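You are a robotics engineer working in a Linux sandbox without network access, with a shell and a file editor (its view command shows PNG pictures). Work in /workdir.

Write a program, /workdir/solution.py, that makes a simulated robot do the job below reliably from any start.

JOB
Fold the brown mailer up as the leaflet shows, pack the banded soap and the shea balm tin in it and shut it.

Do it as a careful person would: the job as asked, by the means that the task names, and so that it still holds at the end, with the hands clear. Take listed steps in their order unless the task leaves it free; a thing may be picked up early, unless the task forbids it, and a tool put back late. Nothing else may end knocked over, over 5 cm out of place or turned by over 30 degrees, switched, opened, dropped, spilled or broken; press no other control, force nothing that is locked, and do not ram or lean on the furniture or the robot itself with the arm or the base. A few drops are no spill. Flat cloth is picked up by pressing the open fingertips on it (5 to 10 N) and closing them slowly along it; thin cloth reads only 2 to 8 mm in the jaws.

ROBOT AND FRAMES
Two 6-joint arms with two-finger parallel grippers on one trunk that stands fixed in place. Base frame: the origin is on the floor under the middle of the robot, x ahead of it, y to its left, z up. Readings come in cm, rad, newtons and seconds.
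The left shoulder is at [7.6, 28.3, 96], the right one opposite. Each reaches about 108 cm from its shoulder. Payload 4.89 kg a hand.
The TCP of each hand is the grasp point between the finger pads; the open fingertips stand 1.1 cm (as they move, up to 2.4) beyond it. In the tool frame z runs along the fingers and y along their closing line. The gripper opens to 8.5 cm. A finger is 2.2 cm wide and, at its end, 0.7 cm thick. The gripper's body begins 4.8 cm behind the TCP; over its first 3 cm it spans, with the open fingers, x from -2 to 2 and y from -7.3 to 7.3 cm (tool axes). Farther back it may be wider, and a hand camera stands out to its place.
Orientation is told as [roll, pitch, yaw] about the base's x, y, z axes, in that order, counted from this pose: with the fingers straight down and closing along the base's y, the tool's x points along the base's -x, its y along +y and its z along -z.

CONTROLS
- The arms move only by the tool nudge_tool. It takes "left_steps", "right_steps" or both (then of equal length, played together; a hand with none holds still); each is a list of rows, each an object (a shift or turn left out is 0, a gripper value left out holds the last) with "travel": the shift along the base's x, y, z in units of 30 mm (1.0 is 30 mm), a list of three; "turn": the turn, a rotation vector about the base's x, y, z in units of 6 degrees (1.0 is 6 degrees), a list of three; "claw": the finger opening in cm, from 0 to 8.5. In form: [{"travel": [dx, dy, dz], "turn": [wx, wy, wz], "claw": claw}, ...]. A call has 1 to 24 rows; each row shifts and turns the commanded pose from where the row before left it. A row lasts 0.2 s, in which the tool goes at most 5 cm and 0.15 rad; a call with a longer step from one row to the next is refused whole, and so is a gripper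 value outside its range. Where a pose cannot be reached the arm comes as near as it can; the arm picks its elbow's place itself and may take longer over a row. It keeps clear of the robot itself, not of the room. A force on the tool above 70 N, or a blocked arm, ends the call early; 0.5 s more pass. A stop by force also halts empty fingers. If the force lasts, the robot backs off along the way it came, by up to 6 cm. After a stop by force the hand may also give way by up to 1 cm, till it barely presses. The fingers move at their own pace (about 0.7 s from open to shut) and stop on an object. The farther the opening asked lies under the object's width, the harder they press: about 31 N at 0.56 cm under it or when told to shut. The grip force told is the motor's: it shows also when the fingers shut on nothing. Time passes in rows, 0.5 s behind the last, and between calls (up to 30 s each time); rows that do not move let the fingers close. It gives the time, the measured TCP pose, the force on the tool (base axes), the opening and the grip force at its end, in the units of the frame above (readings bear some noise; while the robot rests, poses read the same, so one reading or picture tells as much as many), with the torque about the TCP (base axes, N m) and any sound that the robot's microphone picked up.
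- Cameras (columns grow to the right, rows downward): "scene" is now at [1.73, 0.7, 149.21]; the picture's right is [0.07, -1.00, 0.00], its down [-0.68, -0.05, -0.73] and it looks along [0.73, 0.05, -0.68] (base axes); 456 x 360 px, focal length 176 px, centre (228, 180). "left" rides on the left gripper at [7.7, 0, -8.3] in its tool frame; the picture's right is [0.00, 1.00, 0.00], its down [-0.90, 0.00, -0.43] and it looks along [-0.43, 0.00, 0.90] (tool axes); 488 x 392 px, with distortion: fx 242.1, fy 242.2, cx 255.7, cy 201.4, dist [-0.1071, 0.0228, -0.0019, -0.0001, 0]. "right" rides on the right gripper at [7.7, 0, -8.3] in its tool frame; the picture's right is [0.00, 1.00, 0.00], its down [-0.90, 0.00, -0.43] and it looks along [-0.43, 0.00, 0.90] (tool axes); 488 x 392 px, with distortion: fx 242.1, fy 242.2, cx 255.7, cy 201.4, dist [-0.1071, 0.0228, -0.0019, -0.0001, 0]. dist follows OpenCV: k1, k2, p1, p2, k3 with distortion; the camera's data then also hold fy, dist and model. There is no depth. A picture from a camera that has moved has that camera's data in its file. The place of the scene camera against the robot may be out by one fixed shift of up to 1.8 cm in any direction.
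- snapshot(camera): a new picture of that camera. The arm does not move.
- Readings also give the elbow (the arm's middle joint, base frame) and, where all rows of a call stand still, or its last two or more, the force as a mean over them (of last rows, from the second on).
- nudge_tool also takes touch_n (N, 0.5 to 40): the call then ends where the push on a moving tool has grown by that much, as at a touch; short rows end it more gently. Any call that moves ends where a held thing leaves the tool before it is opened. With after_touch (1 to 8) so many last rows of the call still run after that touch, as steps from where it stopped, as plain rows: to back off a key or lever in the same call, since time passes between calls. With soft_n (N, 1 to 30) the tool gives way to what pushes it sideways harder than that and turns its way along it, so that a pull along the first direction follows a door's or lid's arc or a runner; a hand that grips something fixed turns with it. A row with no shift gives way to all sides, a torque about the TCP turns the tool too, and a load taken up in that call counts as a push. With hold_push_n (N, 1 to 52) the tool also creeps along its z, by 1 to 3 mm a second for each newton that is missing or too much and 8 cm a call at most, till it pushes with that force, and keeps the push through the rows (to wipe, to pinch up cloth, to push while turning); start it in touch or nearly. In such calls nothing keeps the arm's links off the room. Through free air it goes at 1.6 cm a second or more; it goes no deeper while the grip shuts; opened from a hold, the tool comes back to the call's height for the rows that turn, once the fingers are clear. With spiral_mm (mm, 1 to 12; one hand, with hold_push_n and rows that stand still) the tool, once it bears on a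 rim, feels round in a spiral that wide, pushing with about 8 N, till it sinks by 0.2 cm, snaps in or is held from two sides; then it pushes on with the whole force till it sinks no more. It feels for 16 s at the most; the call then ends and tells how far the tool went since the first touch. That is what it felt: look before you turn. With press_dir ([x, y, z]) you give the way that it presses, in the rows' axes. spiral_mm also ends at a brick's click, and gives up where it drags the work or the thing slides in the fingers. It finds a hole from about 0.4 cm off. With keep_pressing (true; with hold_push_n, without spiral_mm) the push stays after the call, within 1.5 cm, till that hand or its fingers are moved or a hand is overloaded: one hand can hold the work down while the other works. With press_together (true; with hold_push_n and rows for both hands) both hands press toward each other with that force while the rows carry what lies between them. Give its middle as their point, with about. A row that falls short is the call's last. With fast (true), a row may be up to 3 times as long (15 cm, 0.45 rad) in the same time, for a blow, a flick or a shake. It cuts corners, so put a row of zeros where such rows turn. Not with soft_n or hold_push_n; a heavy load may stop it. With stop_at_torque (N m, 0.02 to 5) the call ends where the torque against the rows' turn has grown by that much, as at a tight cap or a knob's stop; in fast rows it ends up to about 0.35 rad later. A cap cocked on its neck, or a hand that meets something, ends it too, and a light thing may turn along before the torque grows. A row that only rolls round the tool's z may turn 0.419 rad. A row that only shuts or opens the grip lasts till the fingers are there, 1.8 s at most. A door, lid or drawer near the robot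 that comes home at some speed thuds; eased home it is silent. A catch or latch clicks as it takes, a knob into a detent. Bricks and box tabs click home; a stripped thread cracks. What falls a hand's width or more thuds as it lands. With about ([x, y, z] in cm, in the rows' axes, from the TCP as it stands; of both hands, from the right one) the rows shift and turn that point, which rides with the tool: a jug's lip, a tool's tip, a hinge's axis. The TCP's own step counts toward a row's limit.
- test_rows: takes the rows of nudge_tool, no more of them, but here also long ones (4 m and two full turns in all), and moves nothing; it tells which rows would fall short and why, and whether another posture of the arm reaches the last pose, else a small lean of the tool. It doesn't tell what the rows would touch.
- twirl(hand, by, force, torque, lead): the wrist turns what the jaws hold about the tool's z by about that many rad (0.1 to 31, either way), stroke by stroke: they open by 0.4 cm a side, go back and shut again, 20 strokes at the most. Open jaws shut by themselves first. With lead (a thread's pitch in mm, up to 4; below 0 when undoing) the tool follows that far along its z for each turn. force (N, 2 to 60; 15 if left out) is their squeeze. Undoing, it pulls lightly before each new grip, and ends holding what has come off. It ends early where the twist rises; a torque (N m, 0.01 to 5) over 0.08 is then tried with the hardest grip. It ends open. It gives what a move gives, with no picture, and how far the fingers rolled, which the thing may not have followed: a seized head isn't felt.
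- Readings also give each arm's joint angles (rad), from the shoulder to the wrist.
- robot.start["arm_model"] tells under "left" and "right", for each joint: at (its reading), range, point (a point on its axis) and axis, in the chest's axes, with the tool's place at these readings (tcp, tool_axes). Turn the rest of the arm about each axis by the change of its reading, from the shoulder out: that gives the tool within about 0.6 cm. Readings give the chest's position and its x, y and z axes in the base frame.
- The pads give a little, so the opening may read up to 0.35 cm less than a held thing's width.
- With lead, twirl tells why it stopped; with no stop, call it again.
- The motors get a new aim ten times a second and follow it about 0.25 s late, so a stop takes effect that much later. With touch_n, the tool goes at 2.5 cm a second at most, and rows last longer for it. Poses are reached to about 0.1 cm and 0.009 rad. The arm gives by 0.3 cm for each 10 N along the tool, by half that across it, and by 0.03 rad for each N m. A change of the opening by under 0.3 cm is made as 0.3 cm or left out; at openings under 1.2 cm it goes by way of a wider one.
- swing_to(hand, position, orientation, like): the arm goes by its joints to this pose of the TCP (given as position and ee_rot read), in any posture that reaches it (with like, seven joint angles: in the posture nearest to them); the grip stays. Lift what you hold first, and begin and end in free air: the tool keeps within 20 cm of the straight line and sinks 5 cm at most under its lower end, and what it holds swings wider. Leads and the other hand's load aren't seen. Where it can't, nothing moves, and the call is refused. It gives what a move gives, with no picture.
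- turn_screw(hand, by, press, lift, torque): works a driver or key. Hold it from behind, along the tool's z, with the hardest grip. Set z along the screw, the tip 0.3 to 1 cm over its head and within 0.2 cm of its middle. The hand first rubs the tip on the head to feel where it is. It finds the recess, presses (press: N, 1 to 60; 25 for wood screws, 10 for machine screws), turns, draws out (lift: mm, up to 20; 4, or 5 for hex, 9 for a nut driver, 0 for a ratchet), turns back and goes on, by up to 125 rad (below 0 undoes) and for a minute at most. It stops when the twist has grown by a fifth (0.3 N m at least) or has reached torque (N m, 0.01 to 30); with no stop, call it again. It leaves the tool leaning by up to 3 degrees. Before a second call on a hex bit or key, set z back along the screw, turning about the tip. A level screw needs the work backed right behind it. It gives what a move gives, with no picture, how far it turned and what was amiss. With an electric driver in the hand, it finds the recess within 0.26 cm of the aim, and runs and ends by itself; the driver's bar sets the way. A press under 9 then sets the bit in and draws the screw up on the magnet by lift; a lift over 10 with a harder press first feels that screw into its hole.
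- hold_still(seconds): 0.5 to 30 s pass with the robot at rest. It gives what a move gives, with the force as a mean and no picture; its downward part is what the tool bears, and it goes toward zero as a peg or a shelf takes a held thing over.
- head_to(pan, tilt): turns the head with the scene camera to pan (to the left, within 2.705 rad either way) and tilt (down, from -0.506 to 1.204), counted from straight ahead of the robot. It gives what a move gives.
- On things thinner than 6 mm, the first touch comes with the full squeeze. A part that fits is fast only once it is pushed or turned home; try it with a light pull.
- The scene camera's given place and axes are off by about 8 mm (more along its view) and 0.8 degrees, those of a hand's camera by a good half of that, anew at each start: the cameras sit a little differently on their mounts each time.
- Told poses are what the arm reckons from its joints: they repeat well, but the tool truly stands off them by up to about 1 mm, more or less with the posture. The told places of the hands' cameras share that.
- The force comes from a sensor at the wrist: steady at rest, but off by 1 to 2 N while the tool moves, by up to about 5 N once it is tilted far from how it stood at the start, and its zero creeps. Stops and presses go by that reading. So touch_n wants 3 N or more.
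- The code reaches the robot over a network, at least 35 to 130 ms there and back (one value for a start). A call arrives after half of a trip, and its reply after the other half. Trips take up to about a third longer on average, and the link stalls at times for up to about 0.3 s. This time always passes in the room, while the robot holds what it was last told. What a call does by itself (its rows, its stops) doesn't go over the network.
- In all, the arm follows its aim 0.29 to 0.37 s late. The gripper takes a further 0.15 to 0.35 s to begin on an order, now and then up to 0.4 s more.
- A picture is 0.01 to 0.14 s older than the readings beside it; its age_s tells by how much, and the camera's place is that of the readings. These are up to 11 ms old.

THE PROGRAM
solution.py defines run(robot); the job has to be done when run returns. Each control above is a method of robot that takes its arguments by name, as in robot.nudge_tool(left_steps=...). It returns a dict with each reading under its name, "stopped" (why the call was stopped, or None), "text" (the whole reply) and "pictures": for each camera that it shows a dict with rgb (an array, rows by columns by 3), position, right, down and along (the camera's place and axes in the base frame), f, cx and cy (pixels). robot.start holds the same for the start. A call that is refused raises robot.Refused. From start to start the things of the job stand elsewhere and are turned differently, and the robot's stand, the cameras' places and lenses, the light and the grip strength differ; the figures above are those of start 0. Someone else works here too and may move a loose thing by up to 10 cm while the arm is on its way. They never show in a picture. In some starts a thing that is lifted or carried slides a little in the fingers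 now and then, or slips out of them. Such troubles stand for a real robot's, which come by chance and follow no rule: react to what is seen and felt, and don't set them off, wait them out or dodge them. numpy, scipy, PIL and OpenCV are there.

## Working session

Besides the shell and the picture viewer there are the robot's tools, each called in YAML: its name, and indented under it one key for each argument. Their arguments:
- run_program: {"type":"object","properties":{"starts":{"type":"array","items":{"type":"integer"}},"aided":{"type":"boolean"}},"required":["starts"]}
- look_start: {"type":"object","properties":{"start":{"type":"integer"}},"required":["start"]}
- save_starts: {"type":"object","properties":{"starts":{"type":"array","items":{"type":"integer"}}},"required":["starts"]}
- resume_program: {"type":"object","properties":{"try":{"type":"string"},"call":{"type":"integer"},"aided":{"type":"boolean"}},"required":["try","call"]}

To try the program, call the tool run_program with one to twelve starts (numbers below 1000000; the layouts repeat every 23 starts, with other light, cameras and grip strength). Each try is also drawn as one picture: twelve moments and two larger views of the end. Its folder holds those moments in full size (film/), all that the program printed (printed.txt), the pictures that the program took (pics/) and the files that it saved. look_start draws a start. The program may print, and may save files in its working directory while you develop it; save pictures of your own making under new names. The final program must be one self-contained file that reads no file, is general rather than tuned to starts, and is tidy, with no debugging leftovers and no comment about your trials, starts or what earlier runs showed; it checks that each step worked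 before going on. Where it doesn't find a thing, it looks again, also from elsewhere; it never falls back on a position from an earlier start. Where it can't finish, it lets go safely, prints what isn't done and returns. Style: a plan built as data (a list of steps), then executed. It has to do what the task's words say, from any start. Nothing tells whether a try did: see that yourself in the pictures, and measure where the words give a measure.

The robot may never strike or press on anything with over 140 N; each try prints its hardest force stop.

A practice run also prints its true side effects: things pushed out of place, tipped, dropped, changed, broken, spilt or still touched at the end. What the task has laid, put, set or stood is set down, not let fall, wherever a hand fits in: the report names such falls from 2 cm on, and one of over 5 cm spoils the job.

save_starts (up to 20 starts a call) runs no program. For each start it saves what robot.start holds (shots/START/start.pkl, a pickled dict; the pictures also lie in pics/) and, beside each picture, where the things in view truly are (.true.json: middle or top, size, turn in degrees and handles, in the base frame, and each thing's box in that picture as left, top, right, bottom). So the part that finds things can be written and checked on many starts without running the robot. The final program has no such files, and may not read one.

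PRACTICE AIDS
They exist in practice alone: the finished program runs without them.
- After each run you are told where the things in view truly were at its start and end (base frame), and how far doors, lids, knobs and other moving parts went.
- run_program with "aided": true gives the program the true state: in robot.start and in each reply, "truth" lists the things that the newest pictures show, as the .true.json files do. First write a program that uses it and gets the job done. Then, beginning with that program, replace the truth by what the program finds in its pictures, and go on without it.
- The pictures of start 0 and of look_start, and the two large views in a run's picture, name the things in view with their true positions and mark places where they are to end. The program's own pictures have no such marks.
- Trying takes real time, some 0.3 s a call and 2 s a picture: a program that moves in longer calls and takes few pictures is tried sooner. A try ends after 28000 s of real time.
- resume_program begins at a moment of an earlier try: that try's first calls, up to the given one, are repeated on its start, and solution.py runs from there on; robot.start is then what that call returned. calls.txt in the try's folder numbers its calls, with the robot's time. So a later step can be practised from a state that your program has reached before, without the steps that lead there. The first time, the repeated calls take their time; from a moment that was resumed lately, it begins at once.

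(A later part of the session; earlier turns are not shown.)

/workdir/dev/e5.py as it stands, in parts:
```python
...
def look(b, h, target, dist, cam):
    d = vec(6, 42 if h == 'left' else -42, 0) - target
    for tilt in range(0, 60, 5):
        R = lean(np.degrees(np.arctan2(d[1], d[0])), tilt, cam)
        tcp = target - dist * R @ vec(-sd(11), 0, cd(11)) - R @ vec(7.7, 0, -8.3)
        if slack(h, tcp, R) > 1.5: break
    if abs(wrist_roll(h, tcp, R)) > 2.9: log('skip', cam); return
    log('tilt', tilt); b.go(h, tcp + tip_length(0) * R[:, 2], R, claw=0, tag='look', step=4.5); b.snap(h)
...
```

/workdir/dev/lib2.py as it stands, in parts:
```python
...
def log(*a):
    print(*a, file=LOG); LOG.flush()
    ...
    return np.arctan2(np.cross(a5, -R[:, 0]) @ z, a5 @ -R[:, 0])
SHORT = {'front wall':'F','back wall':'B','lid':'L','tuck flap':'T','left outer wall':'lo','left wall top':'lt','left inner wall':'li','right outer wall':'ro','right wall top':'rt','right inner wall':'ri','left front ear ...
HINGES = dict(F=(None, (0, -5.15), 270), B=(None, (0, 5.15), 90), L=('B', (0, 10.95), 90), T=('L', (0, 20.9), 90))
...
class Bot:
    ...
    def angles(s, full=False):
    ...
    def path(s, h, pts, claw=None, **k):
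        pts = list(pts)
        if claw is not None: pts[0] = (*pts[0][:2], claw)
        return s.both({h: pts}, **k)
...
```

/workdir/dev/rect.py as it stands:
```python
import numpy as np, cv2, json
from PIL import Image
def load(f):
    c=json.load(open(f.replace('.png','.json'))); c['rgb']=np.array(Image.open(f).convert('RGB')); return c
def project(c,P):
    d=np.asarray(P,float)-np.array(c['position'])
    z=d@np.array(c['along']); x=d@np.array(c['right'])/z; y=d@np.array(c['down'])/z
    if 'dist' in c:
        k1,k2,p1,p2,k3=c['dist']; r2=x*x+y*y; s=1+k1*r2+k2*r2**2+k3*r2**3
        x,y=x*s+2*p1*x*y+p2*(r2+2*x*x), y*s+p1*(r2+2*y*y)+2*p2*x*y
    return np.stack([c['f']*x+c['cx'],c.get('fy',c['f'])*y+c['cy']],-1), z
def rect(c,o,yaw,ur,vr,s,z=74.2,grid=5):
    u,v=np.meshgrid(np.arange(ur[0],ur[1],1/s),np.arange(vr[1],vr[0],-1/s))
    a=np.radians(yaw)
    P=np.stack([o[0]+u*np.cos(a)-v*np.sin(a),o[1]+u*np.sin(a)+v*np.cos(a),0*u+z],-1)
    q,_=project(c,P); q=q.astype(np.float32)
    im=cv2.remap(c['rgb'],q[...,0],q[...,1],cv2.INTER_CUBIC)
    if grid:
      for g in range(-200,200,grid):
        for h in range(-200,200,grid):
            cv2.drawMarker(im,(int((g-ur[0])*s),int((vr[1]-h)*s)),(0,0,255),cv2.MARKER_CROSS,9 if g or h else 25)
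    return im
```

View /workdir/v/b.png

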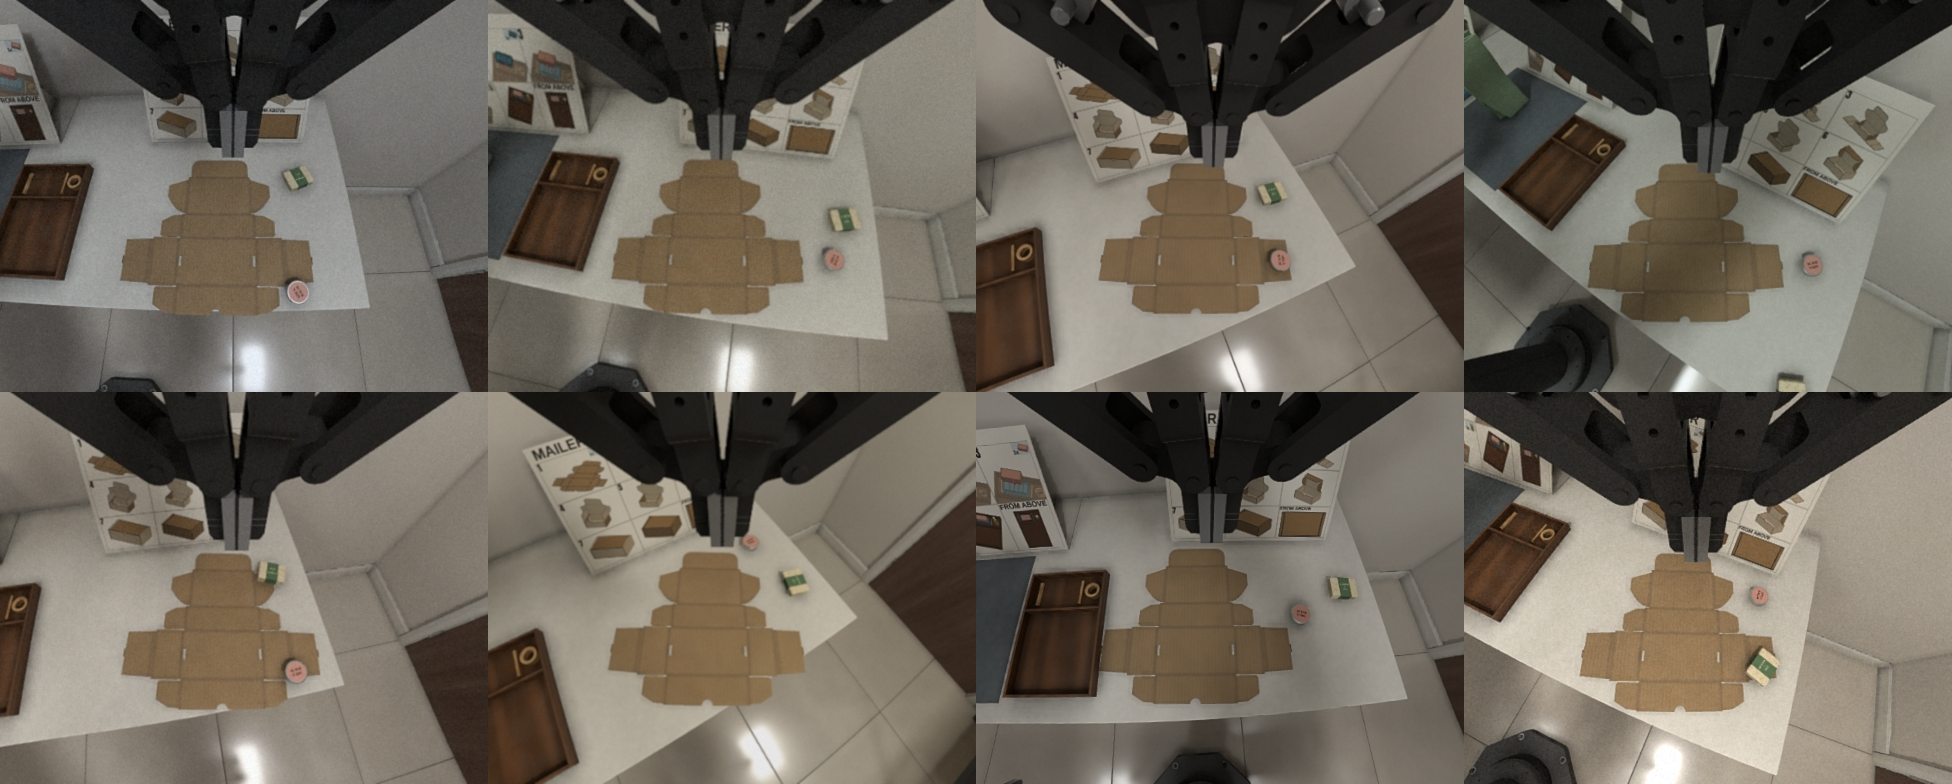

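```bash
cd /workdir && cat > dev/col.py <<'E'
import sys, glob, json, numpy as np, cv2
sys.path.insert(0,'dev')
from rect import *
np.set_printoptions(precision=2,suppress=True,linewidth=200)
def chroma(rgb):
    l=np.log(cv2.GaussianBlur(rgb.astype(np.float32),(0,0),0.8)+6)
    g=l[...,1]; ref=np.median(l[g>np.percentile(g,60)]-g[g>np.percentile(g,60)][:,None],0)+np.percentile(g,85); l=l-ref
    return np.dstack([l[...,0]-l[...,1],l[...,1]-l[...,2],l[...,1]])
def at(t,u,v,z):
    a=np.radians(t['yaw']); return [t['centre'][0]+u*np.cos(a)-v*np.sin(a),t['centre'][1]+u*np.sin(a)+v*np.cos(a),t['centre'][2]+z]
D={}
for d in sorted(glob.glob('runs/042_*')):
    T=json.load(open(d+'/truth.json')); fs=[f for f in sorted(glob.glob(d+'/pics/*.png')) if '/000_' not in f]
    for k,i,n,P in (('card',1,'brown mailer',[(u,v,.15) for u in(-5,0,5) for v in (-8,0,8,15)]),('tray',0,'gift tray',[(u,v,-1) for u in(2,5) for v in (-8,-3,0)]),('band',4,'banded soap',[(u,v,1) for u in(-.8,.8) for v in (-2,2)]),('cream',4,'banded soap',[(u,v,1) for u in(-2.5,2.5) for v in (-1.5,1.5)]),('pink',5,'shea balm tin',[(0,1.3,.9),(0,-1.3,.9)]),('table',1,'brown mailer',[(-18,10,0),(-16,20,0)])):
        if n not in T: continue
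        c=load(fs[i]); C=chroma(c['rgb']); q,_=project(c,[at(T[n],*p) for p in P]); q=np.round(q).astype(int); q=q[(q[:,0]<488)&(q[:,1]<392)&(q.min(1)>=0)]
        if len(q): D.setdefault(k,[]).append(np.median(C[q[:,1],q[:,0]],0))
for k,v in D.items(): print(k); print(np.array(v).T)
E
python3 dev/col.py; cat runs/042_start9/pics/006_left.json | tr -d ' \n'; python3 - <<'E'
import sys,glob,json; sys.path.insert(0,'/workdir/dev')
from rect import *
T=json.load(open('/workdir/runs/042_start9/truth.json')); 
a=rect(load('/workdir/runs/042_start9/pics/013_left.png'),T['banded soap']['centre'],T['banded soap']['yaw'],(-6,6),(-5,5),40,76,grid=1)
b=rect(load('/workdir/runs/042_start9/pics/016_left.png'),T['shea balm tin']['centre'],T['shea balm tin']['yaw'],(-5,5),(-5,5),40,76.1,grid=1)
Image.fromarray(np.hstack([a,b])).save('/workdir/v/a.png')
E
```

```text
card
[[ 0.16  0.15  0.16  0.16  0.16  0.16  0.16  0.16]
 [ 0.23  0.23  0.24  0.24  0.23  0.23  0.24  0.24]
 [-0.43 -0.61 -0.46 -0.39 -0.47 -0.42 -0.44 -0.5 ]]
tray
[[ 0.31  0.31  0.31  0.29  0.31  0.31  0.29]
 [ 0.28  0.29  0.29  0.24  0.28  0.25  0.24]
 [-0.99 -1.08 -1.07 -1.03 -1.07 -1.   -1.03]]
band
[[-0.24 -0.1  -0.2  -0.25 -0.19 -0.15 -0.22 -0.21]
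 [ 0.24  0.16  0.22  0.25  0.18  0.22  0.25  0.24]
 [-0.55 -0.21 -0.46 -0.5  -0.59 -0.41 -0.5  -0.54]]
cream
[[ 0.05 -0.02  0.04  0.05  0.04  0.03  0.04  0.04]
 [ 0.13  0.08  0.11  0.13  0.14  0.11  0.13  0.13]
 [ 0.01 -0.19  0.1   0.05  0.01  0.08  0.06  0.02]]
pink
[[ 0.23  0.15  0.23  0.26  0.24  0.26  0.27  0.24]
 [ 0.02  0.04  0.02  0.06  0.03  0.03  0.05  0.02]
 [-0.03 -0.63 -0.02 -0.25 -0.29 -0.25 -0.21 -0.15]]
table
[[-0.   -0.01 -0.01  0.01 -0.01 -0.   -0.   -0.  ]
 [ 0.    0.    0.    0.01 -0.   -0.01  0.    0.01]
 [-0.   -0.03 -0.02 -0.15  0.05  0.02 -0.01 -0.14]]
{"position":[81.47,26.46,109.39],"right":[-0.4054,0.9141,-0.0041],"down":[0.8245,0.3675,0.4304],"along":[0.3949,0.1712,-0.9026],"f":242.1,"cx":255.7,"cy":201.4,"fy":242.2,"dist":[-0.1071,0.0228,-0.0019,-0.0001,0],"model":"radial","age_s":0.044}
```

View /workdir/v/a.png

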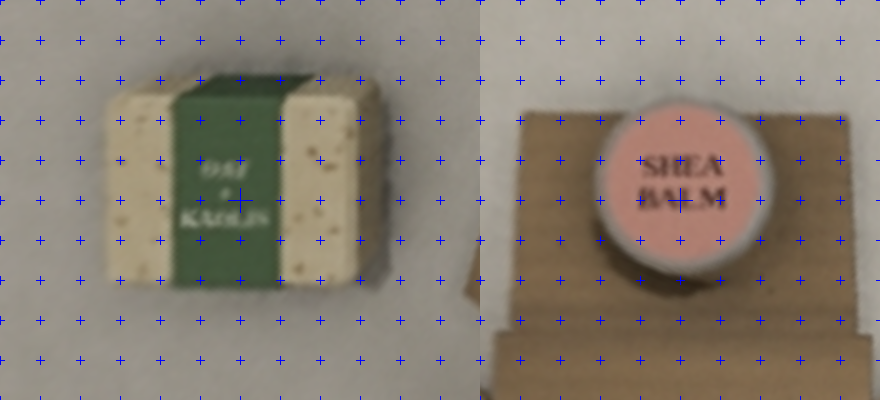

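```bash
mkdir -p /workdir/src && cd /workdir && cat > src/a_geometry.py <<'E'
"""Fold the brown mailer, pack the banded soap and the shea balm tin in it and shut it.

Lengths are in cm and angles in degrees. Folds are written in the mailer's frame: the origin lies
under the middle of its base, v runs toward the lid, z up, and u from the side of the NEAR hand,
which has the shorter way to the work, to the side of the FAR hand.
"""
import re
from itertools import product
from typing import Callable, NamedTuple

import cv2
import numpy as np
from scipy.optimize import least_squares
from scipy.spatial.transform import Rotation


class Trouble(Exception):
    """A step did not come out as it should."""


def require(condition, complaint):
    if not condition:
        raise Trouble(complaint)


# ---------------------------------------------------------------- geometry

X, Y, Z = np.eye(3)
NEAR, FAR = SIDES = (-1, 1)


def vec(*values):
    return np.array(values, float)


def unit(vectors):
    return vectors / (np.linalg.norm(vectors, axis=-1, keepdims=True) + 1e-12)


def sin(angle):
    return np.sin(np.radians(angle))


def cos(angle):
    return np.cos(np.radians(angle))


def heading(angle):
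    return vec(cos(angle), sin(angle), 0)


def bearing(vector):
    return np.degrees(np.arctan2(vector[1], vector[0]))


def span(vectors):
    """Level length."""
    return np.hypot(vectors[..., 0], vectors[..., 1])


def sweep(start, end, step):
    """Even values from start to end, at most step apart."""
    return np.linspace(start, end, int(np.ceil(abs(end - start) / step)) + 1)


def shift(*offset):
    matrix = np.eye(4)
    matrix[:3, 3] = offset
    return matrix


def turn(axis, angle, centre=np.zeros(3)):
    matrix = np.eye(4)
    matrix[:3, :3] = cv2.Rodrigues(np.radians(angle) * axis)[0]
    matrix[:3, 3] = centre - matrix[:3, :3] @ centre
    return matrix


def mirror(side):
    return np.diag([side, 1.0, 1.0, 1.0])


def apply(matrix, points):
    return points @ matrix[:3, :3].T + matrix[:3, 3]


def pointing(along, camera_side):
    """Tool axes from the way the fingers point and the side the camera is on."""
    return np.column_stack([camera_side, np.cross(along, camera_side), along])


def leaning(toward, tilt, camera_side):
    """Tool axes of a hand that points down, with its wrist leaning toward a bearing."""
    return turn(heading(toward + 90), tilt)[:3, :3] @ pointing(-Z, heading(camera_side))


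def finger_overhang(claw):
    """How far the fingertips stand beyond the TCP at this opening."""
    return np.sqrt(5.7 ** 2 - (claw / 2 - 0.6) ** 2) - 3.28


class Pose(NamedTuple):
    """A hand: the point midway between its fingertips, its tool axes and its opening."""
    tip: np.ndarray
    axes: np.ndarray
    claw: float = 0.0

    @property
    def tcp(self):
        return self.tip - finger_overhang(self.claw) * self.axes[:, 2]

    def via(self, matrix):
        handedness = np.sign(np.linalg.det(matrix))
        axes = matrix[:3, :3] @ self.axes * [1, handedness, 1]
        return Pose(apply(matrix, self.tip), axes, self.claw)

    def moved(self, *offset):
        return self._replace(tip=self.tip + offset)

    def backed(self, distance):
        return self.moved(*-distance * self.axes[:, 2])

    def opened(self, claw):
        return self._replace(claw=claw)


# ---------------------------------------------------------------- the mailer's cut

CARD = 0.3
WALL_HINGE, WALL_END = 5.15, 10.95
TUCK_HINGE, TUCK_END = 20.9, 25.9
SIDE_HINGE, TOP_HINGE, INNER_HINGE, SIDE_END = 8.8, 14.6, 15.25, 20.75
EAR_HINGE, EAR_END = 8.5, 13.1
WING_HINGE, WING_END = 7.7, 12.45
SIDE_HALF = 4.75


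class Panel(NamedTuple):
    """A piece of card. Its hinge joins its first and last corner; outward points away from it."""
    parent: object
    outward: np.ndarray
    corners: np.ndarray


def cut_panels():
    def across(parent, outward, *half):
        return Panel(parent, outward, vec(*half, *[(-u, v) for u, v in half[::-1]]))

    def along(parent, side, *half):
        return flap(parent, side, 1, *half, *[(u, -v) for u, v in half[::-1]])

    def flap(parent, side, end, *corners):
        return Panel(parent, side * X, vec(*corners) * [side, end])

    ear = (EAR_HINGE, 5.45), (EAR_END, 5.45), (EAR_END, 9.15), (10.6, 10.6), (EAR_HINGE, 10.6)
    wing = ((WING_HINGE, 11.1), (9.7, 12.1), (11.3, 13.6), (WING_END, 15.4), (WING_END, 18.4),
            (WING_HINGE, 20.1))
    panels = {
        "base": across(None, Y, (SIDE_HINGE, -WALL_HINGE), (SIDE_HINGE, WALL_HINGE)),
        "front": across("base", -Y, (EAR_HINGE, -WALL_HINGE), (EAR_HINGE, -WALL_END)),
        "back": across("base", Y, (EAR_HINGE, WALL_HINGE), (EAR_HINGE, WALL_END)),
        "lid": across("back", Y, (WING_HINGE, WALL_END), (WING_HINGE, TUCK_HINGE)),
        "tuck": across("lid", Y, (7.15, TUCK_HINGE), (7.15, 24.6), (6.75, 25.5), (5.85, TUCK_END)),
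    }
    for side in SIDES:
        panels["outer", side] = along("base", side, (SIDE_HINGE, SIDE_HALF), (TOP_HINGE, SIDE_HALF))
        panels["top", side] = along(("outer", side), side, (TOP_HINGE, 4.75), (INNER_HINGE, 4.75))
        panels["inner", side] = along(("top", side), side, (INNER_HINGE, 4.75), (SIDE_END, 4.55))
        panels["front ear", side] = flap("front", side, -1, *ear)
        panels["back ear", side] = flap("back", side, 1, *ear)
        panels["wing", side] = flap("lid", side, 1, *wing)
    return panels


PANELS = cut_panels()


def lifted(points, height):
    return np.insert(points, 2, height, axis=-1)


def folding(name, angles):
    """What the folds do to a panel of the flat blank."""
    parent, outward, corners = PANELS[name]
    if parent is None:
        return np.eye(4)
    hinge = vec(outward[1], -outward[0], 0)
    return folding(parent, angles) @ turn(hinge, angles.get(name, 0), vec(*corners[0], CARD / 2))


def placing(state):
    """From the mailer's frame to the robot's. A state holds its place and its folds' angles."""
    origin = shift(state["x"], state["y"], state["z"])
    return origin @ turn(Z, state["yaw"]) @ mirror(state["handedness"])


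def rim_of(panel):
    """Points along a panel's edges other than its hinge, and the outward normals there."""
    points, normals = [], []
    corners = lifted(panel.corners, CARD / 2)
    for start, end in zip(corners, corners[1:]):
        normal = unit(np.cross(end - start, Z))
        normal *= np.sign(normal @ (start - corners.mean(axis=0)))
        for share in sweep(0, 1, 0.45 / span(end - start))[1:-1]:
            points.append(start + share * (end - start))
            normals.append(normal)
    return np.array(points), np.array(normals)


RIMS = {name: rim_of(panel) for name, panel in PANELS.items()}
E
cat > src/b_vision.py <<'E'


# ---------------------------------------------------------------- seeing

MOUNT = tuple(("mount", axis) for axis in range(6))
PLACE = ("x", "y", "yaw")
DARK = -1.35


class Look(NamedTuple):
    """How a thing is told from above: a colour, the shape that bears it and that shape's height."""
    colour: tuple
    leeway: tuple
    polygons: list
    height: float
    cell: float
    yaws: range


BLANK = Look((0.16, 0.235, -0.5), (0.09, 0.12, 0.6), [panel.corners for panel in PANELS.values()],
             CARD, 0.8, range(-180, 180, 4))
BAND = Look((-0.21, 0.23, -0.45), (0.15, 0.17, 0.55),
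            [vec((-1.35, -2.5), (1.35, -2.5), (1.35, 2.5), (-1.35, 2.5))], 2.0, 0.2, range(0, 180, 3))
LABEL = Look((0.25, 0.03, -0.15), (0.12, 0.1, 0.6),
             [vec(*[1.9 * heading(angle)[:2] for angle in range(0, 360, 20)])], 1.8, 0.2, range(1))


class Picture:
    """A picture in colours relative to white: log of red to green, green to blue, brightness."""

    def __init__(self, shot):
        self.shot = shot
        self.told = shift(*shot["position"])
        self.told[:3, :3] = np.column_stack([shot["right"], shot["down"], shot["along"]])
        logs = np.log(cv2.GaussianBlur(np.float32(shot["rgb"]), (0, 0), 0.7) + 6)
        red, green, blue = cv2.split(logs)
        colours = np.dstack([red - green, green - blue, green])
        self.colours = colours - np.median(colours[green >= np.percentile(green, 70)], axis=0)

    def camera(self, state):
        """The camera's place, corrected for how it sits on its mount."""
        error = vec(*[state.get(key, 0) for key in MOUNT])
        return self.told @ shift(*error[:3]) @ turn(unit(error[3:]), np.linalg.norm(error[3:]))

    def pixels(self, points, state):
        seen = apply(np.linalg.inv(self.camera(state)), points)
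        x, y = np.moveaxis(np.clip(seen[..., :2] / np.maximum(seen[..., 2:], 0.1), -2, 2), -1, 0)
        k1, k2, p1, p2, k3 = self.shot.get("dist", np.zeros(5))
        r2 = x * x + y * y
        gain = 1 + r2 * (k1 + r2 * (k2 + r2 * k3)) + 2 * (p1 * y + p2 * x)
        column = self.shot["f"] * (x * gain + p2 * r2) + self.shot["cx"]
        row = self.shot.get("fy", self.shot["f"]) * (y * gain + p1 * r2) + self.shot["cy"]
        return np.stack([column, row], axis=-1)

    def at_pixels(self, pixels):
        """The colours at a table of pixels; all beyond the picture is dark."""
        return cv2.remap(self.colours, np.float32(pixels), None, cv2.INTER_LINEAR,
                         borderValue=(0, 0, 2 * DARK))

    def at(self, points, state):
        return self.at_pixels(self.pixels(points, state))


def likeness(colours, look):
    return np.float32(np.exp(-(((colours - look.colour) / look.leeway) ** 4).sum(axis=-1)))


def level_grid(centre, radius, cell):
    steps = cell * np.arange(-round(radius / cell), round(radius / cell) + 1)
    return centre + lifted(np.dstack(np.meshgrid(steps, steps)), 0)


def filled(shape, polygons, fineness=4):
    """How much of each pixel the polygons cover."""
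    mask = np.zeros((shape[0] * fineness, shape[1] * fineness), np.uint8)
    for polygon in polygons:
        cv2.fillPoly(mask, [np.int32(np.round((polygon + 0.5) * fineness - 0.5))], 255)
    return np.float32(cv2.resize(mask, (shape[1], shape[0]), interpolation=cv2.INTER_AREA)) / 255


class Find(NamedTuple):
    score: float
    place: np.ndarray
    yaw: float


def search(picture, look, centre, radius, state):
    """The best match for a thing that lies within radius of centre; 1 is a perfect score."""
    half = int(max(span(polygon).max() for polygon in look.polygons) / look.cell) + 7
    grid = level_grid(centre, radius + half * look.cell, look.cell)
    evidence = likeness(picture.at(grid + look.height * Z, state), look)
    finds = []
    for yaw in look.yaws:
        polygons = [polygon @ turn(Z, -yaw)[:2, :2] / look.cell + half for polygon in look.polygons]
        inside = filled((2 * half + 1,) * 2, polygons)
        around = cv2.dilate(inside, cv2.getStructuringElement(cv2.MORPH_ELLIPSE, (11, 11))) - inside
        stencil = inside / inside.sum() - around / around.sum()
        _, score, _, (column, row) = cv2.minMaxLoc(cv2.matchTemplate(evidence, stencil, cv2.TM_CCORR))
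        finds.append(Find(score, grid[row + half, column + half], yaw))
    return max(finds, key=lambda find: find.score)


def silhouette(picture, state):
    frame = placing(state)
    polygons = [apply(frame @ folding(name, state), lifted(panel.corners, CARD / 2))
                for name, panel in PANELS.items()]
    return filled(picture.colours.shape, [picture.pixels(points, state) for points in polygons], 1)


def fit_roughly(picture, state, free):
    """Change the free entries of a state until the mailer covers what looks like card."""
    evidence = (2 * likeness(picture.colours, BLANK) - 1) * (picture.colours[..., 2] > -0.9)

    def overlap(trial):
        return (silhouette(picture, trial) * evidence).sum()

    best = overlap(state)
    for stride, key, sign in product((2, 1, 1, 0.5, 0.5, 0.25), free, (-1, 1)):
        for _ in range(6):
            trial = {**state, key: state.get(key, 0) + sign * stride * (1 if key in tuple("xyz") else 4)}
            if overlap(trial) <= best + 5:
                break
            state, best = trial, overlap(trial)
    return state


class Edges:
    """Where a picture shows the outline of the mailer, sought near where a state has it."""

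    def __init__(self, picture, state, reach):
        self.picture = picture
        self.points, tangents = {}, {}
        for name, (points, normals) in RIMS.items():
            eye = (np.linalg.inv(placing(state) @ folding(name, state)) @ picture.camera(state))[:3, 3]
            far_face = np.sign(((eye - points) * normals).sum(axis=1)) * np.sign(eye[2])
            self.points[name] = points - np.outer(far_face, CARD / 2 * Z)
            tangents[name] = self.points[name] + 0.1 * np.cross(normals, Z)
        self.owners = [name for name, points in self.points.items() for _ in points]
        expected = self.project(self.points, state)
        self.normals = unit(self.project(tangents, state) - expected)[:, ::-1] * [1, -1]
        offsets = sweep(-reach - 2, reach + 2, 0.5)
        lines = np.float32(expected[:, None] + offsets[:, None] * self.normals[:, None])
        covered = cv2.remap(silhouette(picture, state), lines, None, cv2.INTER_LINEAR)
        sense = covered[:, offsets < -2.5].mean(axis=1) - covered[:, offsets > 2.5].mean(axis=1)
        self.normals *= np.sign(sense)[:, None]
        colours = picture.at_pixels(expected[:, None] + offsets[:, None] * self.normals[:, None])
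        inner, outer = colours[:, :4].mean(axis=1), colours[:, -4:].mean(axis=1)
        self.visible = (abs(sense) > 0.9) & (np.minimum(inner, outer)[:, 2] > DARK)
        self.found = (self.visible & (span(inner - BLANK.colour) < 0.11) & (span(outer) < 0.11)
                      & (colours[..., 2].min(axis=1) > DARK - 0.3))
        tint = np.exp(colours[..., 2] / 2) * colours[..., :2].sum(axis=-1)
        tint -= tint[:, -4:].mean(axis=1, keepdims=True)
        share = np.clip(2 * tint / np.maximum(tint[:, :4].mean(axis=1, keepdims=True), 0.01) - 0.5, 0, 1)
        self.seen = expected + (offsets[0] - 0.25 + 0.5 * share.sum(axis=1))[:, None] * self.normals

    def project(self, points, state):
        frame = placing(state)
        placed = [apply(frame @ folding(name, state), points[name]) for name in points]
        return self.picture.pixels(np.vstack(placed), state)

    def misses(self, state):
        """By how many pixels the seen outline lies outside that of a state."""
        return ((self.seen - self.project(self.points, state)) * self.normals).sum(axis=1)

    def agreement(self, state, names=PANELS):
        """The share of these panels' visible outline that lies where a state has it."""
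        asked = self.visible & [owner in names for owner in self.owners]
        return (asked & self.found & (abs(self.misses(state)) < 2.5)).sum() / max(asked.sum(), 8)


def fit_finely(pictures, state, free):
    """Change the free entries of a state until the mailer's outline fits all the pictures."""
    before = vec(*[state.get(key, 0) for key in free])
    leeway = vec(*[0.15 if key in MOUNT else 3 for key in free])
    values = before
    for reach in (8, 4, 3):
        outlines = [Edges(picture, state, reach) for picture in pictures]

        def errors(guess):
            trial = {**state, **dict(zip(free, guess))}
            misses = [edges.misses(trial)[edges.found] for edges in outlines]
            return np.concatenate([*misses, (guess - before) / leeway])

        values = least_squares(errors, values, loss="soft_l1", f_scale=0.7, max_nfev=15).x
        state = {**state, **dict(zip(free, values))}
    return state
E
cat > dev/vt.py <<'E'
import sys, glob, json, pickle, time
exec(open('/workdir/src/a_geometry.py').read()); exec(open('/workdir/src/b_vision.py').read())
from PIL import Image
np.set_printoptions(precision=2,suppress=True,linewidth=200)
def load(f):
    c=json.load(open(f.replace('.png','.json'))); c['rgb']=np.array(Image.open(f).convert('RGB')); return Picture(c)
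def true_place(T):
    P,Q=[[0,0]],[T['brown mailer']['centre'][:2]]
    for n,p in (('left outer wall',(-8.8,0)),('right outer wall',(8.8,0)),('left wall top',(-14.6,0)),('right wall top',(14.6,0)),('front wall',(0,-5.15)),('back wall',(0,5.15)),('lid',(0,10.95)),('tuck flap',(0,20.9))):
        if 'brown mailer '+n in T: P.append(p); Q.append(T['brown mailer '+n]['pivot'][:2])
    P=np.array(P)@[1,1j]; Q=np.array(Q)@[1,1j]; y=np.angle(np.vdot(P-P.mean(),Q-Q.mean())); c=Q.mean()-P.mean()*np.exp(1j*y)
    return vec(c.real,c.imag,74,np.degrees(y))
def overlay(p,state,s=2):
    im=cv2.resize(np.ascontiguousarray(p.shot['rgb']),None,fx=s,fy=s,interpolation=cv2.INTER_CUBIC); e=Edges(p,state,3); q=e.project(e.points,state); ok=e.found&(abs(e.misses(state))<2.5)
    for a,v,f in zip(q,e.visible,ok):
        if v: cv2.circle(im,tuple(int(t) for t in np.round((a+.5)*s-.5)),1,(0,255,0) if f else (255,0,0),-1)
    return im[::-1,::-1]
def pics(d): return [load(f) for f in sorted(glob.glob(d+'/pics/*.png')) if '/000_' not in f]
E
cat > dev/t1.py <<'E'
exec(open('/workdir/dev/vt.py').read())
for i in range(23):
    s=pickle.load(open(f'shots/{i}/start.pkl','rb')); T={t['name']:t for t in json.load(open(f'shots/{i}/pics/000_scene.true.json'))['things']}
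    p=Picture(s['pictures']['scene']); t0=time.time()
    f=max((search(p,BLANK,vec(65,0,z),65,{}) for z in range(65,86,5)),key=lambda f:f.score)
    m=T.get('brown mailer',dict(centre=[0,0,0],yaw=0))
    print(i,'%.2f'%f.score,f.place-m['centre'],f.yaw-m['yaw'],'%.1fs'%(time.time()-t0),end=' | ' if i%2==0 else '\n')
print(); res={}; ims=[]
for d in sorted(glob.glob('runs/042_*')):
    T=json.load(open(d+'/truth.json')); P=pics(d); t=true_place(T); t0=time.time()
    f=search(P[0],BLANK,t[:3]+[2,-2,3],20,{})
    st=dict(zip('xyz',f.place),yaw=f.yaw,handedness=1); K=('x','y','z','yaw'); g=lambda: vec(*[st[k] for k in K])-t
    st=fit_roughly(P[0],st,K); a=g(); st=fit_finely(P[:4],st,K+MOUNT); b=g(); st['z']=74; st=fit_finely(P[:4],st,PLACE+MOUNT)
    print(d[9:],'%.2f'%f.score,a,b,g(),vec(*[st[k] for k in MOUNT]),vec(*[Edges(p,st,3).agreement(st) for p in P[:4]]),'%.1fs'%(time.time()-t0))
    pickle.dump(st,open(d+'/st.pkl','wb'))
    for p in P[1:]:
        e=Edges(p,st,3); m=e.misses(st); pts=np.vstack(list(e.points.values())); n=np.vstack([r[1] for r in RIMS.values()])
        sc=((e.project({k:v+0.1*RIMS[k][1] for k,v in e.points.items()},st)-e.project(e.points,st))*e.normals).sum(1)*10
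        for j in np.where(e.found)[0]: res.setdefault((e.owners[j] if isinstance(e.owners[j],str) else e.owners[j][0],round(abs(n[j,0]),2),round(n[j,1],2)),[]).append(m[j]/sc[j])
    ims.append(overlay(P[1],st))
for k,v in res.items():
    if len(v)>15: print(k,len(v),'%.2f +-%.2f'%(np.median(v),np.std(v)))
Image.fromarray(np.hstack(ims[:2])).save('v/a.png')
E
python3 dev/t1.py 2>&1 | sed 's/np.float64//g'
```

```text
0 0.88 [0.  2.  0.9] 1.0 0.9s | 1 0.90 [1.2 2.7 0.8] -2.0 0.9s
2 0.89 [1.8 1.8 0.8] 2.0 0.8s | 3 0.85 [ 3.8  1.2 -4.2] -3.0 0.9s
4 0.87 [-0.6  0.3  0.8] 1.0 0.9s | 5 0.90 [-1.6 -1.5  0.9] 1.0 0.8s
6 0.89 [-1.2  0.1  0.9] -1.0 0.9s | 7 0.87 [ 0.8  2.9 -4.1] 2.0 0.9s
8 0.89 [2.  0.5 0.9] 3.0 0.9s | 9 0.87 [4.2 0.8 0.9] 2.0 0.8s
10 0.89 [0.3 1.6 0.8] 1.0 0.7s | 11 0.89 [-0.3  3.   0.9] -2.0 0.8s
12 0.87 [ 3.3 -0.1 -4.1] 2.0 0.9s | 13 0.90 [-0.8 -1.3  0.8] 1.0 0.9s
14 0.87 [-1.5  1.2  0.9] 0.0 0.8s | 15 0.89 [0.8 1.6 0.8] -1.0 0.8s
16 0.91 [0.7 0.8 0.9] 0.0 0.8s | 17 0.89 [ 2.9  1.5 -4.1] 0.0 0.9s
18 0.87 [1.6 0.3 0.8] 0.0 0.9s | 19 0.89 [-0.9  0.5  0.9] 1.0 0.9s
20 0.90 [ 0.8 -2.3  0.8] 0.0 0.9s | 21 0.90 [0.8 0.2 0.8] 1.0 0.9s
22 0.87 [-0.3  0.2  0.9] 0.0 0.9s | 
start0 0.82 [ 0.1   0.1  -1.    0.05] [-0.    0.07 -0.5  -0.19] [ 0.    0.07  0.   -0.12] [ 0.06 -0.43 -0.51 -0.62 -0.11 -0.17] [0.96 0.83 0.87 0.91] 3.2s
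start12 0.82 [-0.4  -1.   -0.75  0.07] [0.16 0.06 0.45 0.5 ] [0.16 0.06 0.   0.54] [ 0.66  0.63  0.47 -0.41  0.1  -0.07] [0.93 0.84 0.86 0.91] 3.6s
start15 0.83 [ 0.6  -0.7   0.    0.84] [ 0.15 -0.06  0.68  0.43] [ 0.16 -0.06  0.    0.48] [ 0.13 -0.06  0.77 -0.01  0.65  0.13] [0.91 0.77 0.76 0.88] 3.2s
start16 0.85 [ 0.6  -0.4   0.   -0.28] [ 0.04  0.01  0.27 -0.24] [ 0.04  0.    0.   -0.13] [-0.   -0.23  0.2   0.27  0.49 -0.15] [0.98 0.84 0.89 0.91] 2.8s
start21 0.84 [ 0.9  -0.4  -0.5   0.62] [-0.01 -0.   -0.11  0.22] [-0.01 -0.    0.    0.2 ] [ 0.21 -0.5  -0.15  0.27  0.    0.04] [0.94 0.86 0.87 0.92] 2.8s
start22 0.79 [-0.4  -0.2  -1.25 -0.32] [-0.    0.03  0.13 -0.3 ] [ 0.    0.03  0.   -0.22] [ 0.07  0.36  0.1  -0.31 -0.19 -0.18] [0.85 0.8  0.75 0.91] 2.9s
start7 0.82 [ 0.1   0.6  -1.5  -0.81] [ 0.06 -0.03 -0.64 -0.18] [ 0.07 -0.03  0.   -0.05] [ 0.04 -0.09 -0.61  0.    0.13 -0.27] [0.98 0.86 0.87 0.95] 3.1s
start9 0.77 [ 0.85 -0.2  -1.75 -0.4 ] [ 0.12 -0.04 -0.62  0.54] [ 0.11 -0.04  0.    0.57] [ 0.23  0.15 -1.07 -0.09  0.37 -0.35] [0.93 0.83 0.87 0.93] 3.1s
('front', (0.0), (-1.0)) 779 -0.07 +-0.06
('lid', (1.0), (0.0)) 102 0.04 +-0.09
('tuck', (1.0), (0.0)) 505 0.00 +-0.06
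('tuck', (0.91), (0.41)) 127 -0.19 +-0.06
('tuck', (0.41), (0.91)) 128 -0.20 +-0.09
('tuck', (0.0), (1.0)) 647 0.01 +-0.09
('outer', (0.0), (1.0)) 147 0.38 +-0.05
('outer', (0.0), (-1.0)) 94 0.41 +-0.05
('top', (0.0), (1.0)) 55 0.05 +-0.07
('top', (0.0), (-1.0)) 47 0.09 +-0.06
('inner', (0.04), (1.0)) 469 -0.01 +-0.09
('inner', (1.0), (0.0)) 631 0.05 +-0.09
('inner', (0.04), (-1.0)) 443 0.04 +-0.07
('front ear', (1.0), (0.0)) 426 0.03 +-0.04
('front ear', (0.5), (-0.87)) 317 -0.01 +-0.05
('front ear', (0.0), (-1.0)) 208 0.02 +-0.06
('back ear', (1.0), (-0.0)) 485 0.04 +-0.05
('back ear', (0.5), (0.87)) 366 -0.05 +-0.07
('back ear', (0.0), (1.0)) 232 -0.05 +-0.07
('wing', (0.45), (-0.89)) 158 0.12 +-0.06
('wing', (0.68), (-0.73)) 244 0.10 +-0.04
('wing', (0.84), (-0.54)) 248 0.05 +-0.05
('wing', (1.0), (-0.0)) 362 0.05 +-0.05
('wing', (0.34), (0.94)) 638 0.03 +-0.08
('lid', (0.0), (1.0)) 30 -0.04 +-0.07
```

View /workdir/v/a.png

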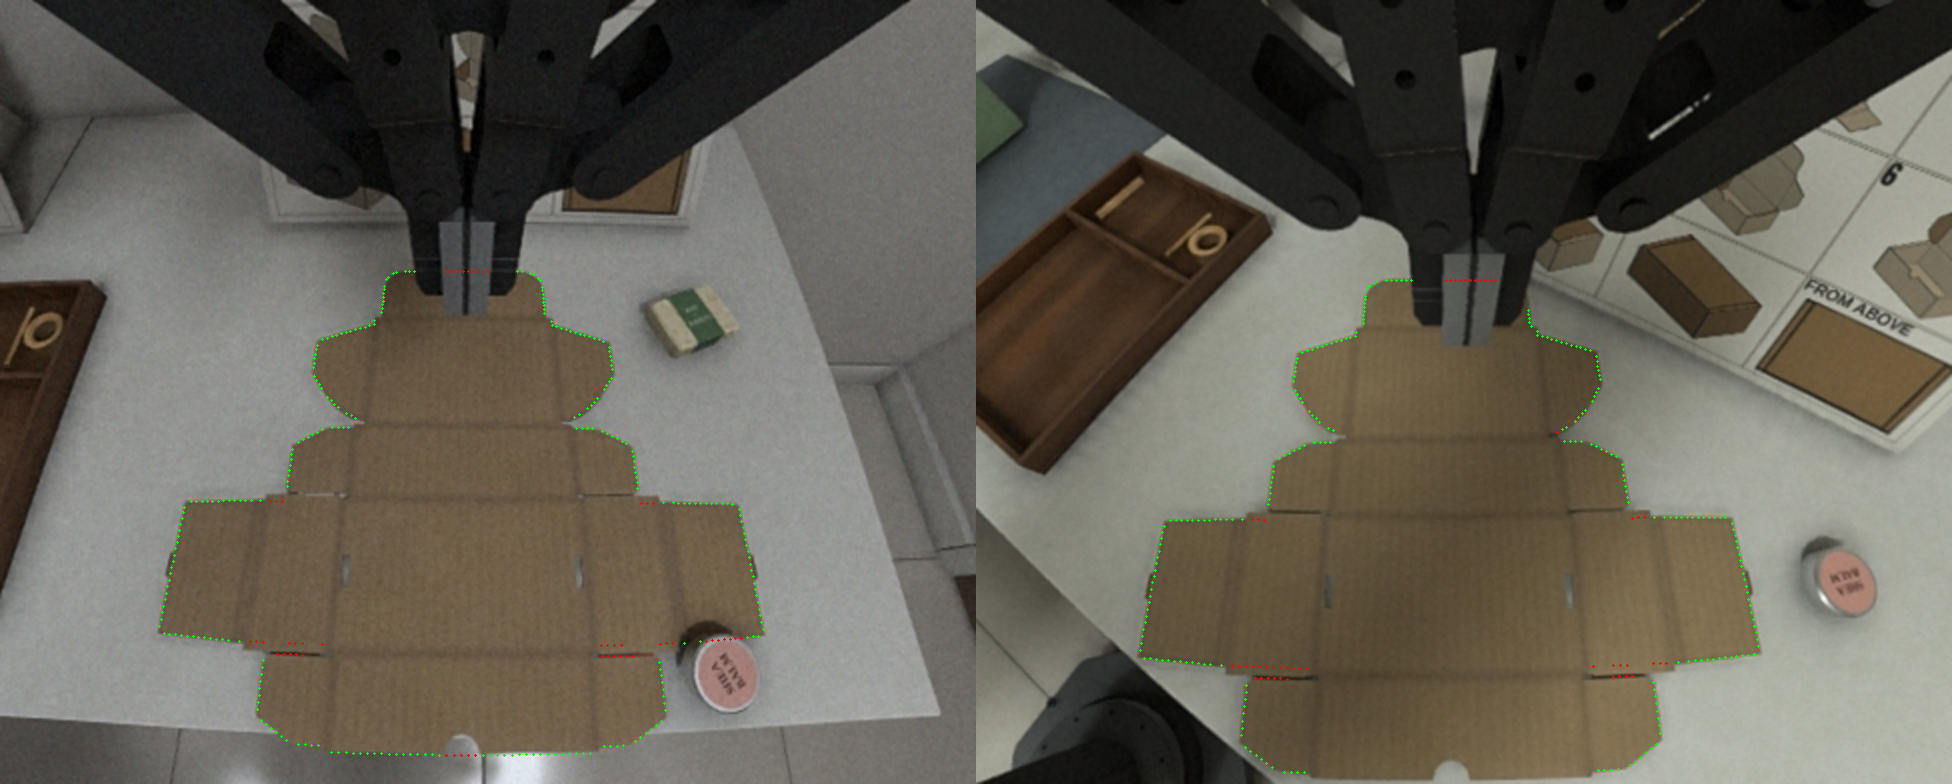

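```bash
cd /workdir && python3 - <<'E'
import json,glob
for d in sorted(glob.glob('runs/042_*')):
    T=json.load(open(d+'/truth.json')); print(d[9:],T['brown mailer']['yaw'],end='; ')
print()
for k,t in T.items():
    if 'left' not in k: print(k[6:], t.get('size'), t.get('pivot'))
E
```

```text
start0 -45.0; start12 -58.0; start15 -55.0; start16 -76.0; start21 -93.0; start22 -24.0; start7 -38.0; start9 -66.0; 
mailer [17.6, 10.3, 0.3] None
 soap [6.6, 5.0, 2.0] None
mailer inside [13.2, 7.6] None
alm tin [4.6, 4.6, 1.8] None
ray [19.4, 28.8, 2.8] None
mailer back wall None [87.8, 29.3, 74.1]
mailer lid None [93.1, 31.7, 74.1]
mailer right back ear None [94.1, 22.8, 74.1]
mailer right outer wall None [86.8, 19.1, 74.2]
mailer front wall None [78.5, 25.1, 74.1]
mailer right lid wing None [100.7, 26.7, 74.1]
mailer right wall top None [89.2, 13.9, 74.1]
mailer right front ear None [79.3, 16.1, 74.2]
mailer right inner wall None [89.5, 13.2, 74.1]
mailer tuck flap None [102.2, 35.8, 74.1]
```

```bash
cd /workdir && python3 - <<'E'
s=open('src/a_geometry.py').read()
s=s.replace("SIDE_HALF = 4.75\n","").replace("SIDE_HALF","WALL_HINGE")
s=s.replace("(7.15, 24.6), (6.75, 25.5), (5.85, TUCK_END)","(7.15, 24.1), (6.6, 25.35), (5.35, TUCK_END)").replace("(9.7, 12.1), (11.3, 13.6)","(9.75, 12.0), (11.35, 13.5)").replace("(TOP_HINGE, 4.75), (INNER_HINGE, 4.75)","(TOP_HINGE, 4.8), (INNER_HINGE, 4.8)").replace("(INNER_HINGE, 4.75), (SIDE_END","(INNER_HINGE, 4.8), (SIDE_END")
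open('src/a_geometry.py','w').write(s)
E
cat >> src/b_vision.py <<'E'


def find_table_edge(pictures, state, shoulders):
    """The table's frame: x runs along its front edge, y inward, z up from its top."""
    centre = placing(state)[:3, 3]
    depths = sweep(-32, 6, 0.2)
    grid = lifted(np.dstack(np.meshgrid(sweep(-40, 40, 0.5), depths)), 0)

    def best_line(yaw):
        frame = shift(*centre) @ turn(Z, yaw)
        contrast = 0
        for picture in pictures:
            colours = picture.at(apply(frame, grid), state)
            grey = (span(colours) < 0.1) & (colours[..., 2] > DARK)
            rise = np.clip(colours[4:, :, 2] - colours[:-4, :, 2], -0.12, 0.12) / 0.12
            contrast += (rise * (grey[4:] & grey[:-4])).mean(axis=1) / len(pictures)
        contrast = np.convolve(contrast, np.ones(3) / 3, "same")
        contrast *= depths[2:-2] > apply(np.linalg.inv(frame), shoulders)[:, 1].max()
        return contrast.max(), yaw, frame @ shift(0, depths[2 + contrast.argmax()], 0)

    yaw = state["yaw"]
    for leeway, step in ((65, 1), (1, 0.2)):
        lines = map(best_line, sweep(yaw - leeway, yaw + leeway, step))
        score, yaw, table = max(lines, key=lambda line: line[0])
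    require(score > 0.12, "the table's edge is not to be seen")
    return table


def bare_room(picture, grid, state):
    """For each point of a level grid, the distance to the nearest that is not plain white."""
    colours = cv2.blur(picture.at(grid, state), (2, 2))
    ripple = cv2.morphologyEx(colours[..., 2], cv2.MORPH_GRADIENT, np.ones((3, 3)))
    bare = (span(colours) < 0.1) & (colours[..., 2] > -0.6) & (ripple < 0.12)
    bare = cv2.medianBlur(np.uint8(bare), 3)
    return cv2.distanceTransform(bare, cv2.DIST_L2, 5) * span(grid[0, 1] - grid[0, 0])
E
cat > dev/t2.py <<'E'
exec(open('/workdir/dev/vt.py').read())
def require(c,m): print('%.2f'%sys._getframe(1).f_locals['score'],end=' ')
ims=[]
for d in sorted(glob.glob('runs/042_*')):
    T=json.load(open(d+'/truth.json')); P=pics(d); st=pickle.load(open(d+'/st.pkl','rb')); t0=time.time(); print(d[9:],end=' ')
    tb=find_table_edge(P[:4],st,vec((6,42,96),(6,-42,96))); g=T['gift tray']; o=apply(np.linalg.inv(tb),vec(*g['centre']))
    e=(placing(st)[:3,3]-g['centre'])@heading(g['yaw']+90)+18
    print('yaw %.1f'%(bearing(tb[:3,0])-g['yaw']),'dv %.2f'%(apply(np.linalg.inv(tb),placing(st)[:3,3])[1]-e),o[:2],'%.1fs'%(time.time()-t0),end=' ')
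    for n,l,i in (('banded soap',BAND,4),('shea balm tin',LABEL,5)):
        for p,c,r in ((P[0],placing(st)[:3,3],45),(P[i],vec(*T[n]['centre'][:2],74),14)):
            f=search(p,l,c,r,st); print('| %.2f'%f.score,(f.place-T[n]['centre'])[:2],'%d'%((f.yaw-T[n]['yaw']+90)%180-90) if l is BAND else '',end=' ')
    print('%.1fs'%(time.time()-t0))
    grid=apply(tb,level_grid(vec(0,25,0),50,0.5)); r=bare_room(P[0],grid,st)
    im=cv2.remap(P[0].shot['rgb'],np.float32(P[0].pixels(grid,st)),None,1); im[r>0,2]=0; im[r>6,0]=0; ims.append(cv2.resize(im[::-1],None,fx=2,fy=2))
Image.fromarray(np.vstack([np.hstack(ims[:4]),np.hstack(ims[4:])])).save('v/a.png')
E
python3 dev/t2.py
```

```text
start0 0.44 yaw 0.2 dv 1.41 [-43.49  19.58] 2.6s | 0.83 [-0.14 -0.19] 2 | 0.91 [0. 0.] -1 | 0.89 [-0.14  0.11]  | 0.93 [0. 0.]  3.2s
start12 0.43 yaw 0.5 dv 1.09 [-40.96  19.42] 2.5s | 0.00 [2.91 2.91] 40 | 0.89 [0. 0.] 1 | 0.87 [0.31 0.31]  | 0.74 [0. 0.]  3.0s
start15 0.41 Traceback (most recent call last):
  File "/workdir/dev/t2.py", line 6, in <module>
    tb=find_table_edge(P[:4],st,vec((6,42,96),(6,-42,96))); g=T['gift tray']; o=apply(np.linalg.inv(tb),vec(*g['centre']))
                                                              ~^^^^^^^^^^^^^
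KeyError: 'gift tray'
```

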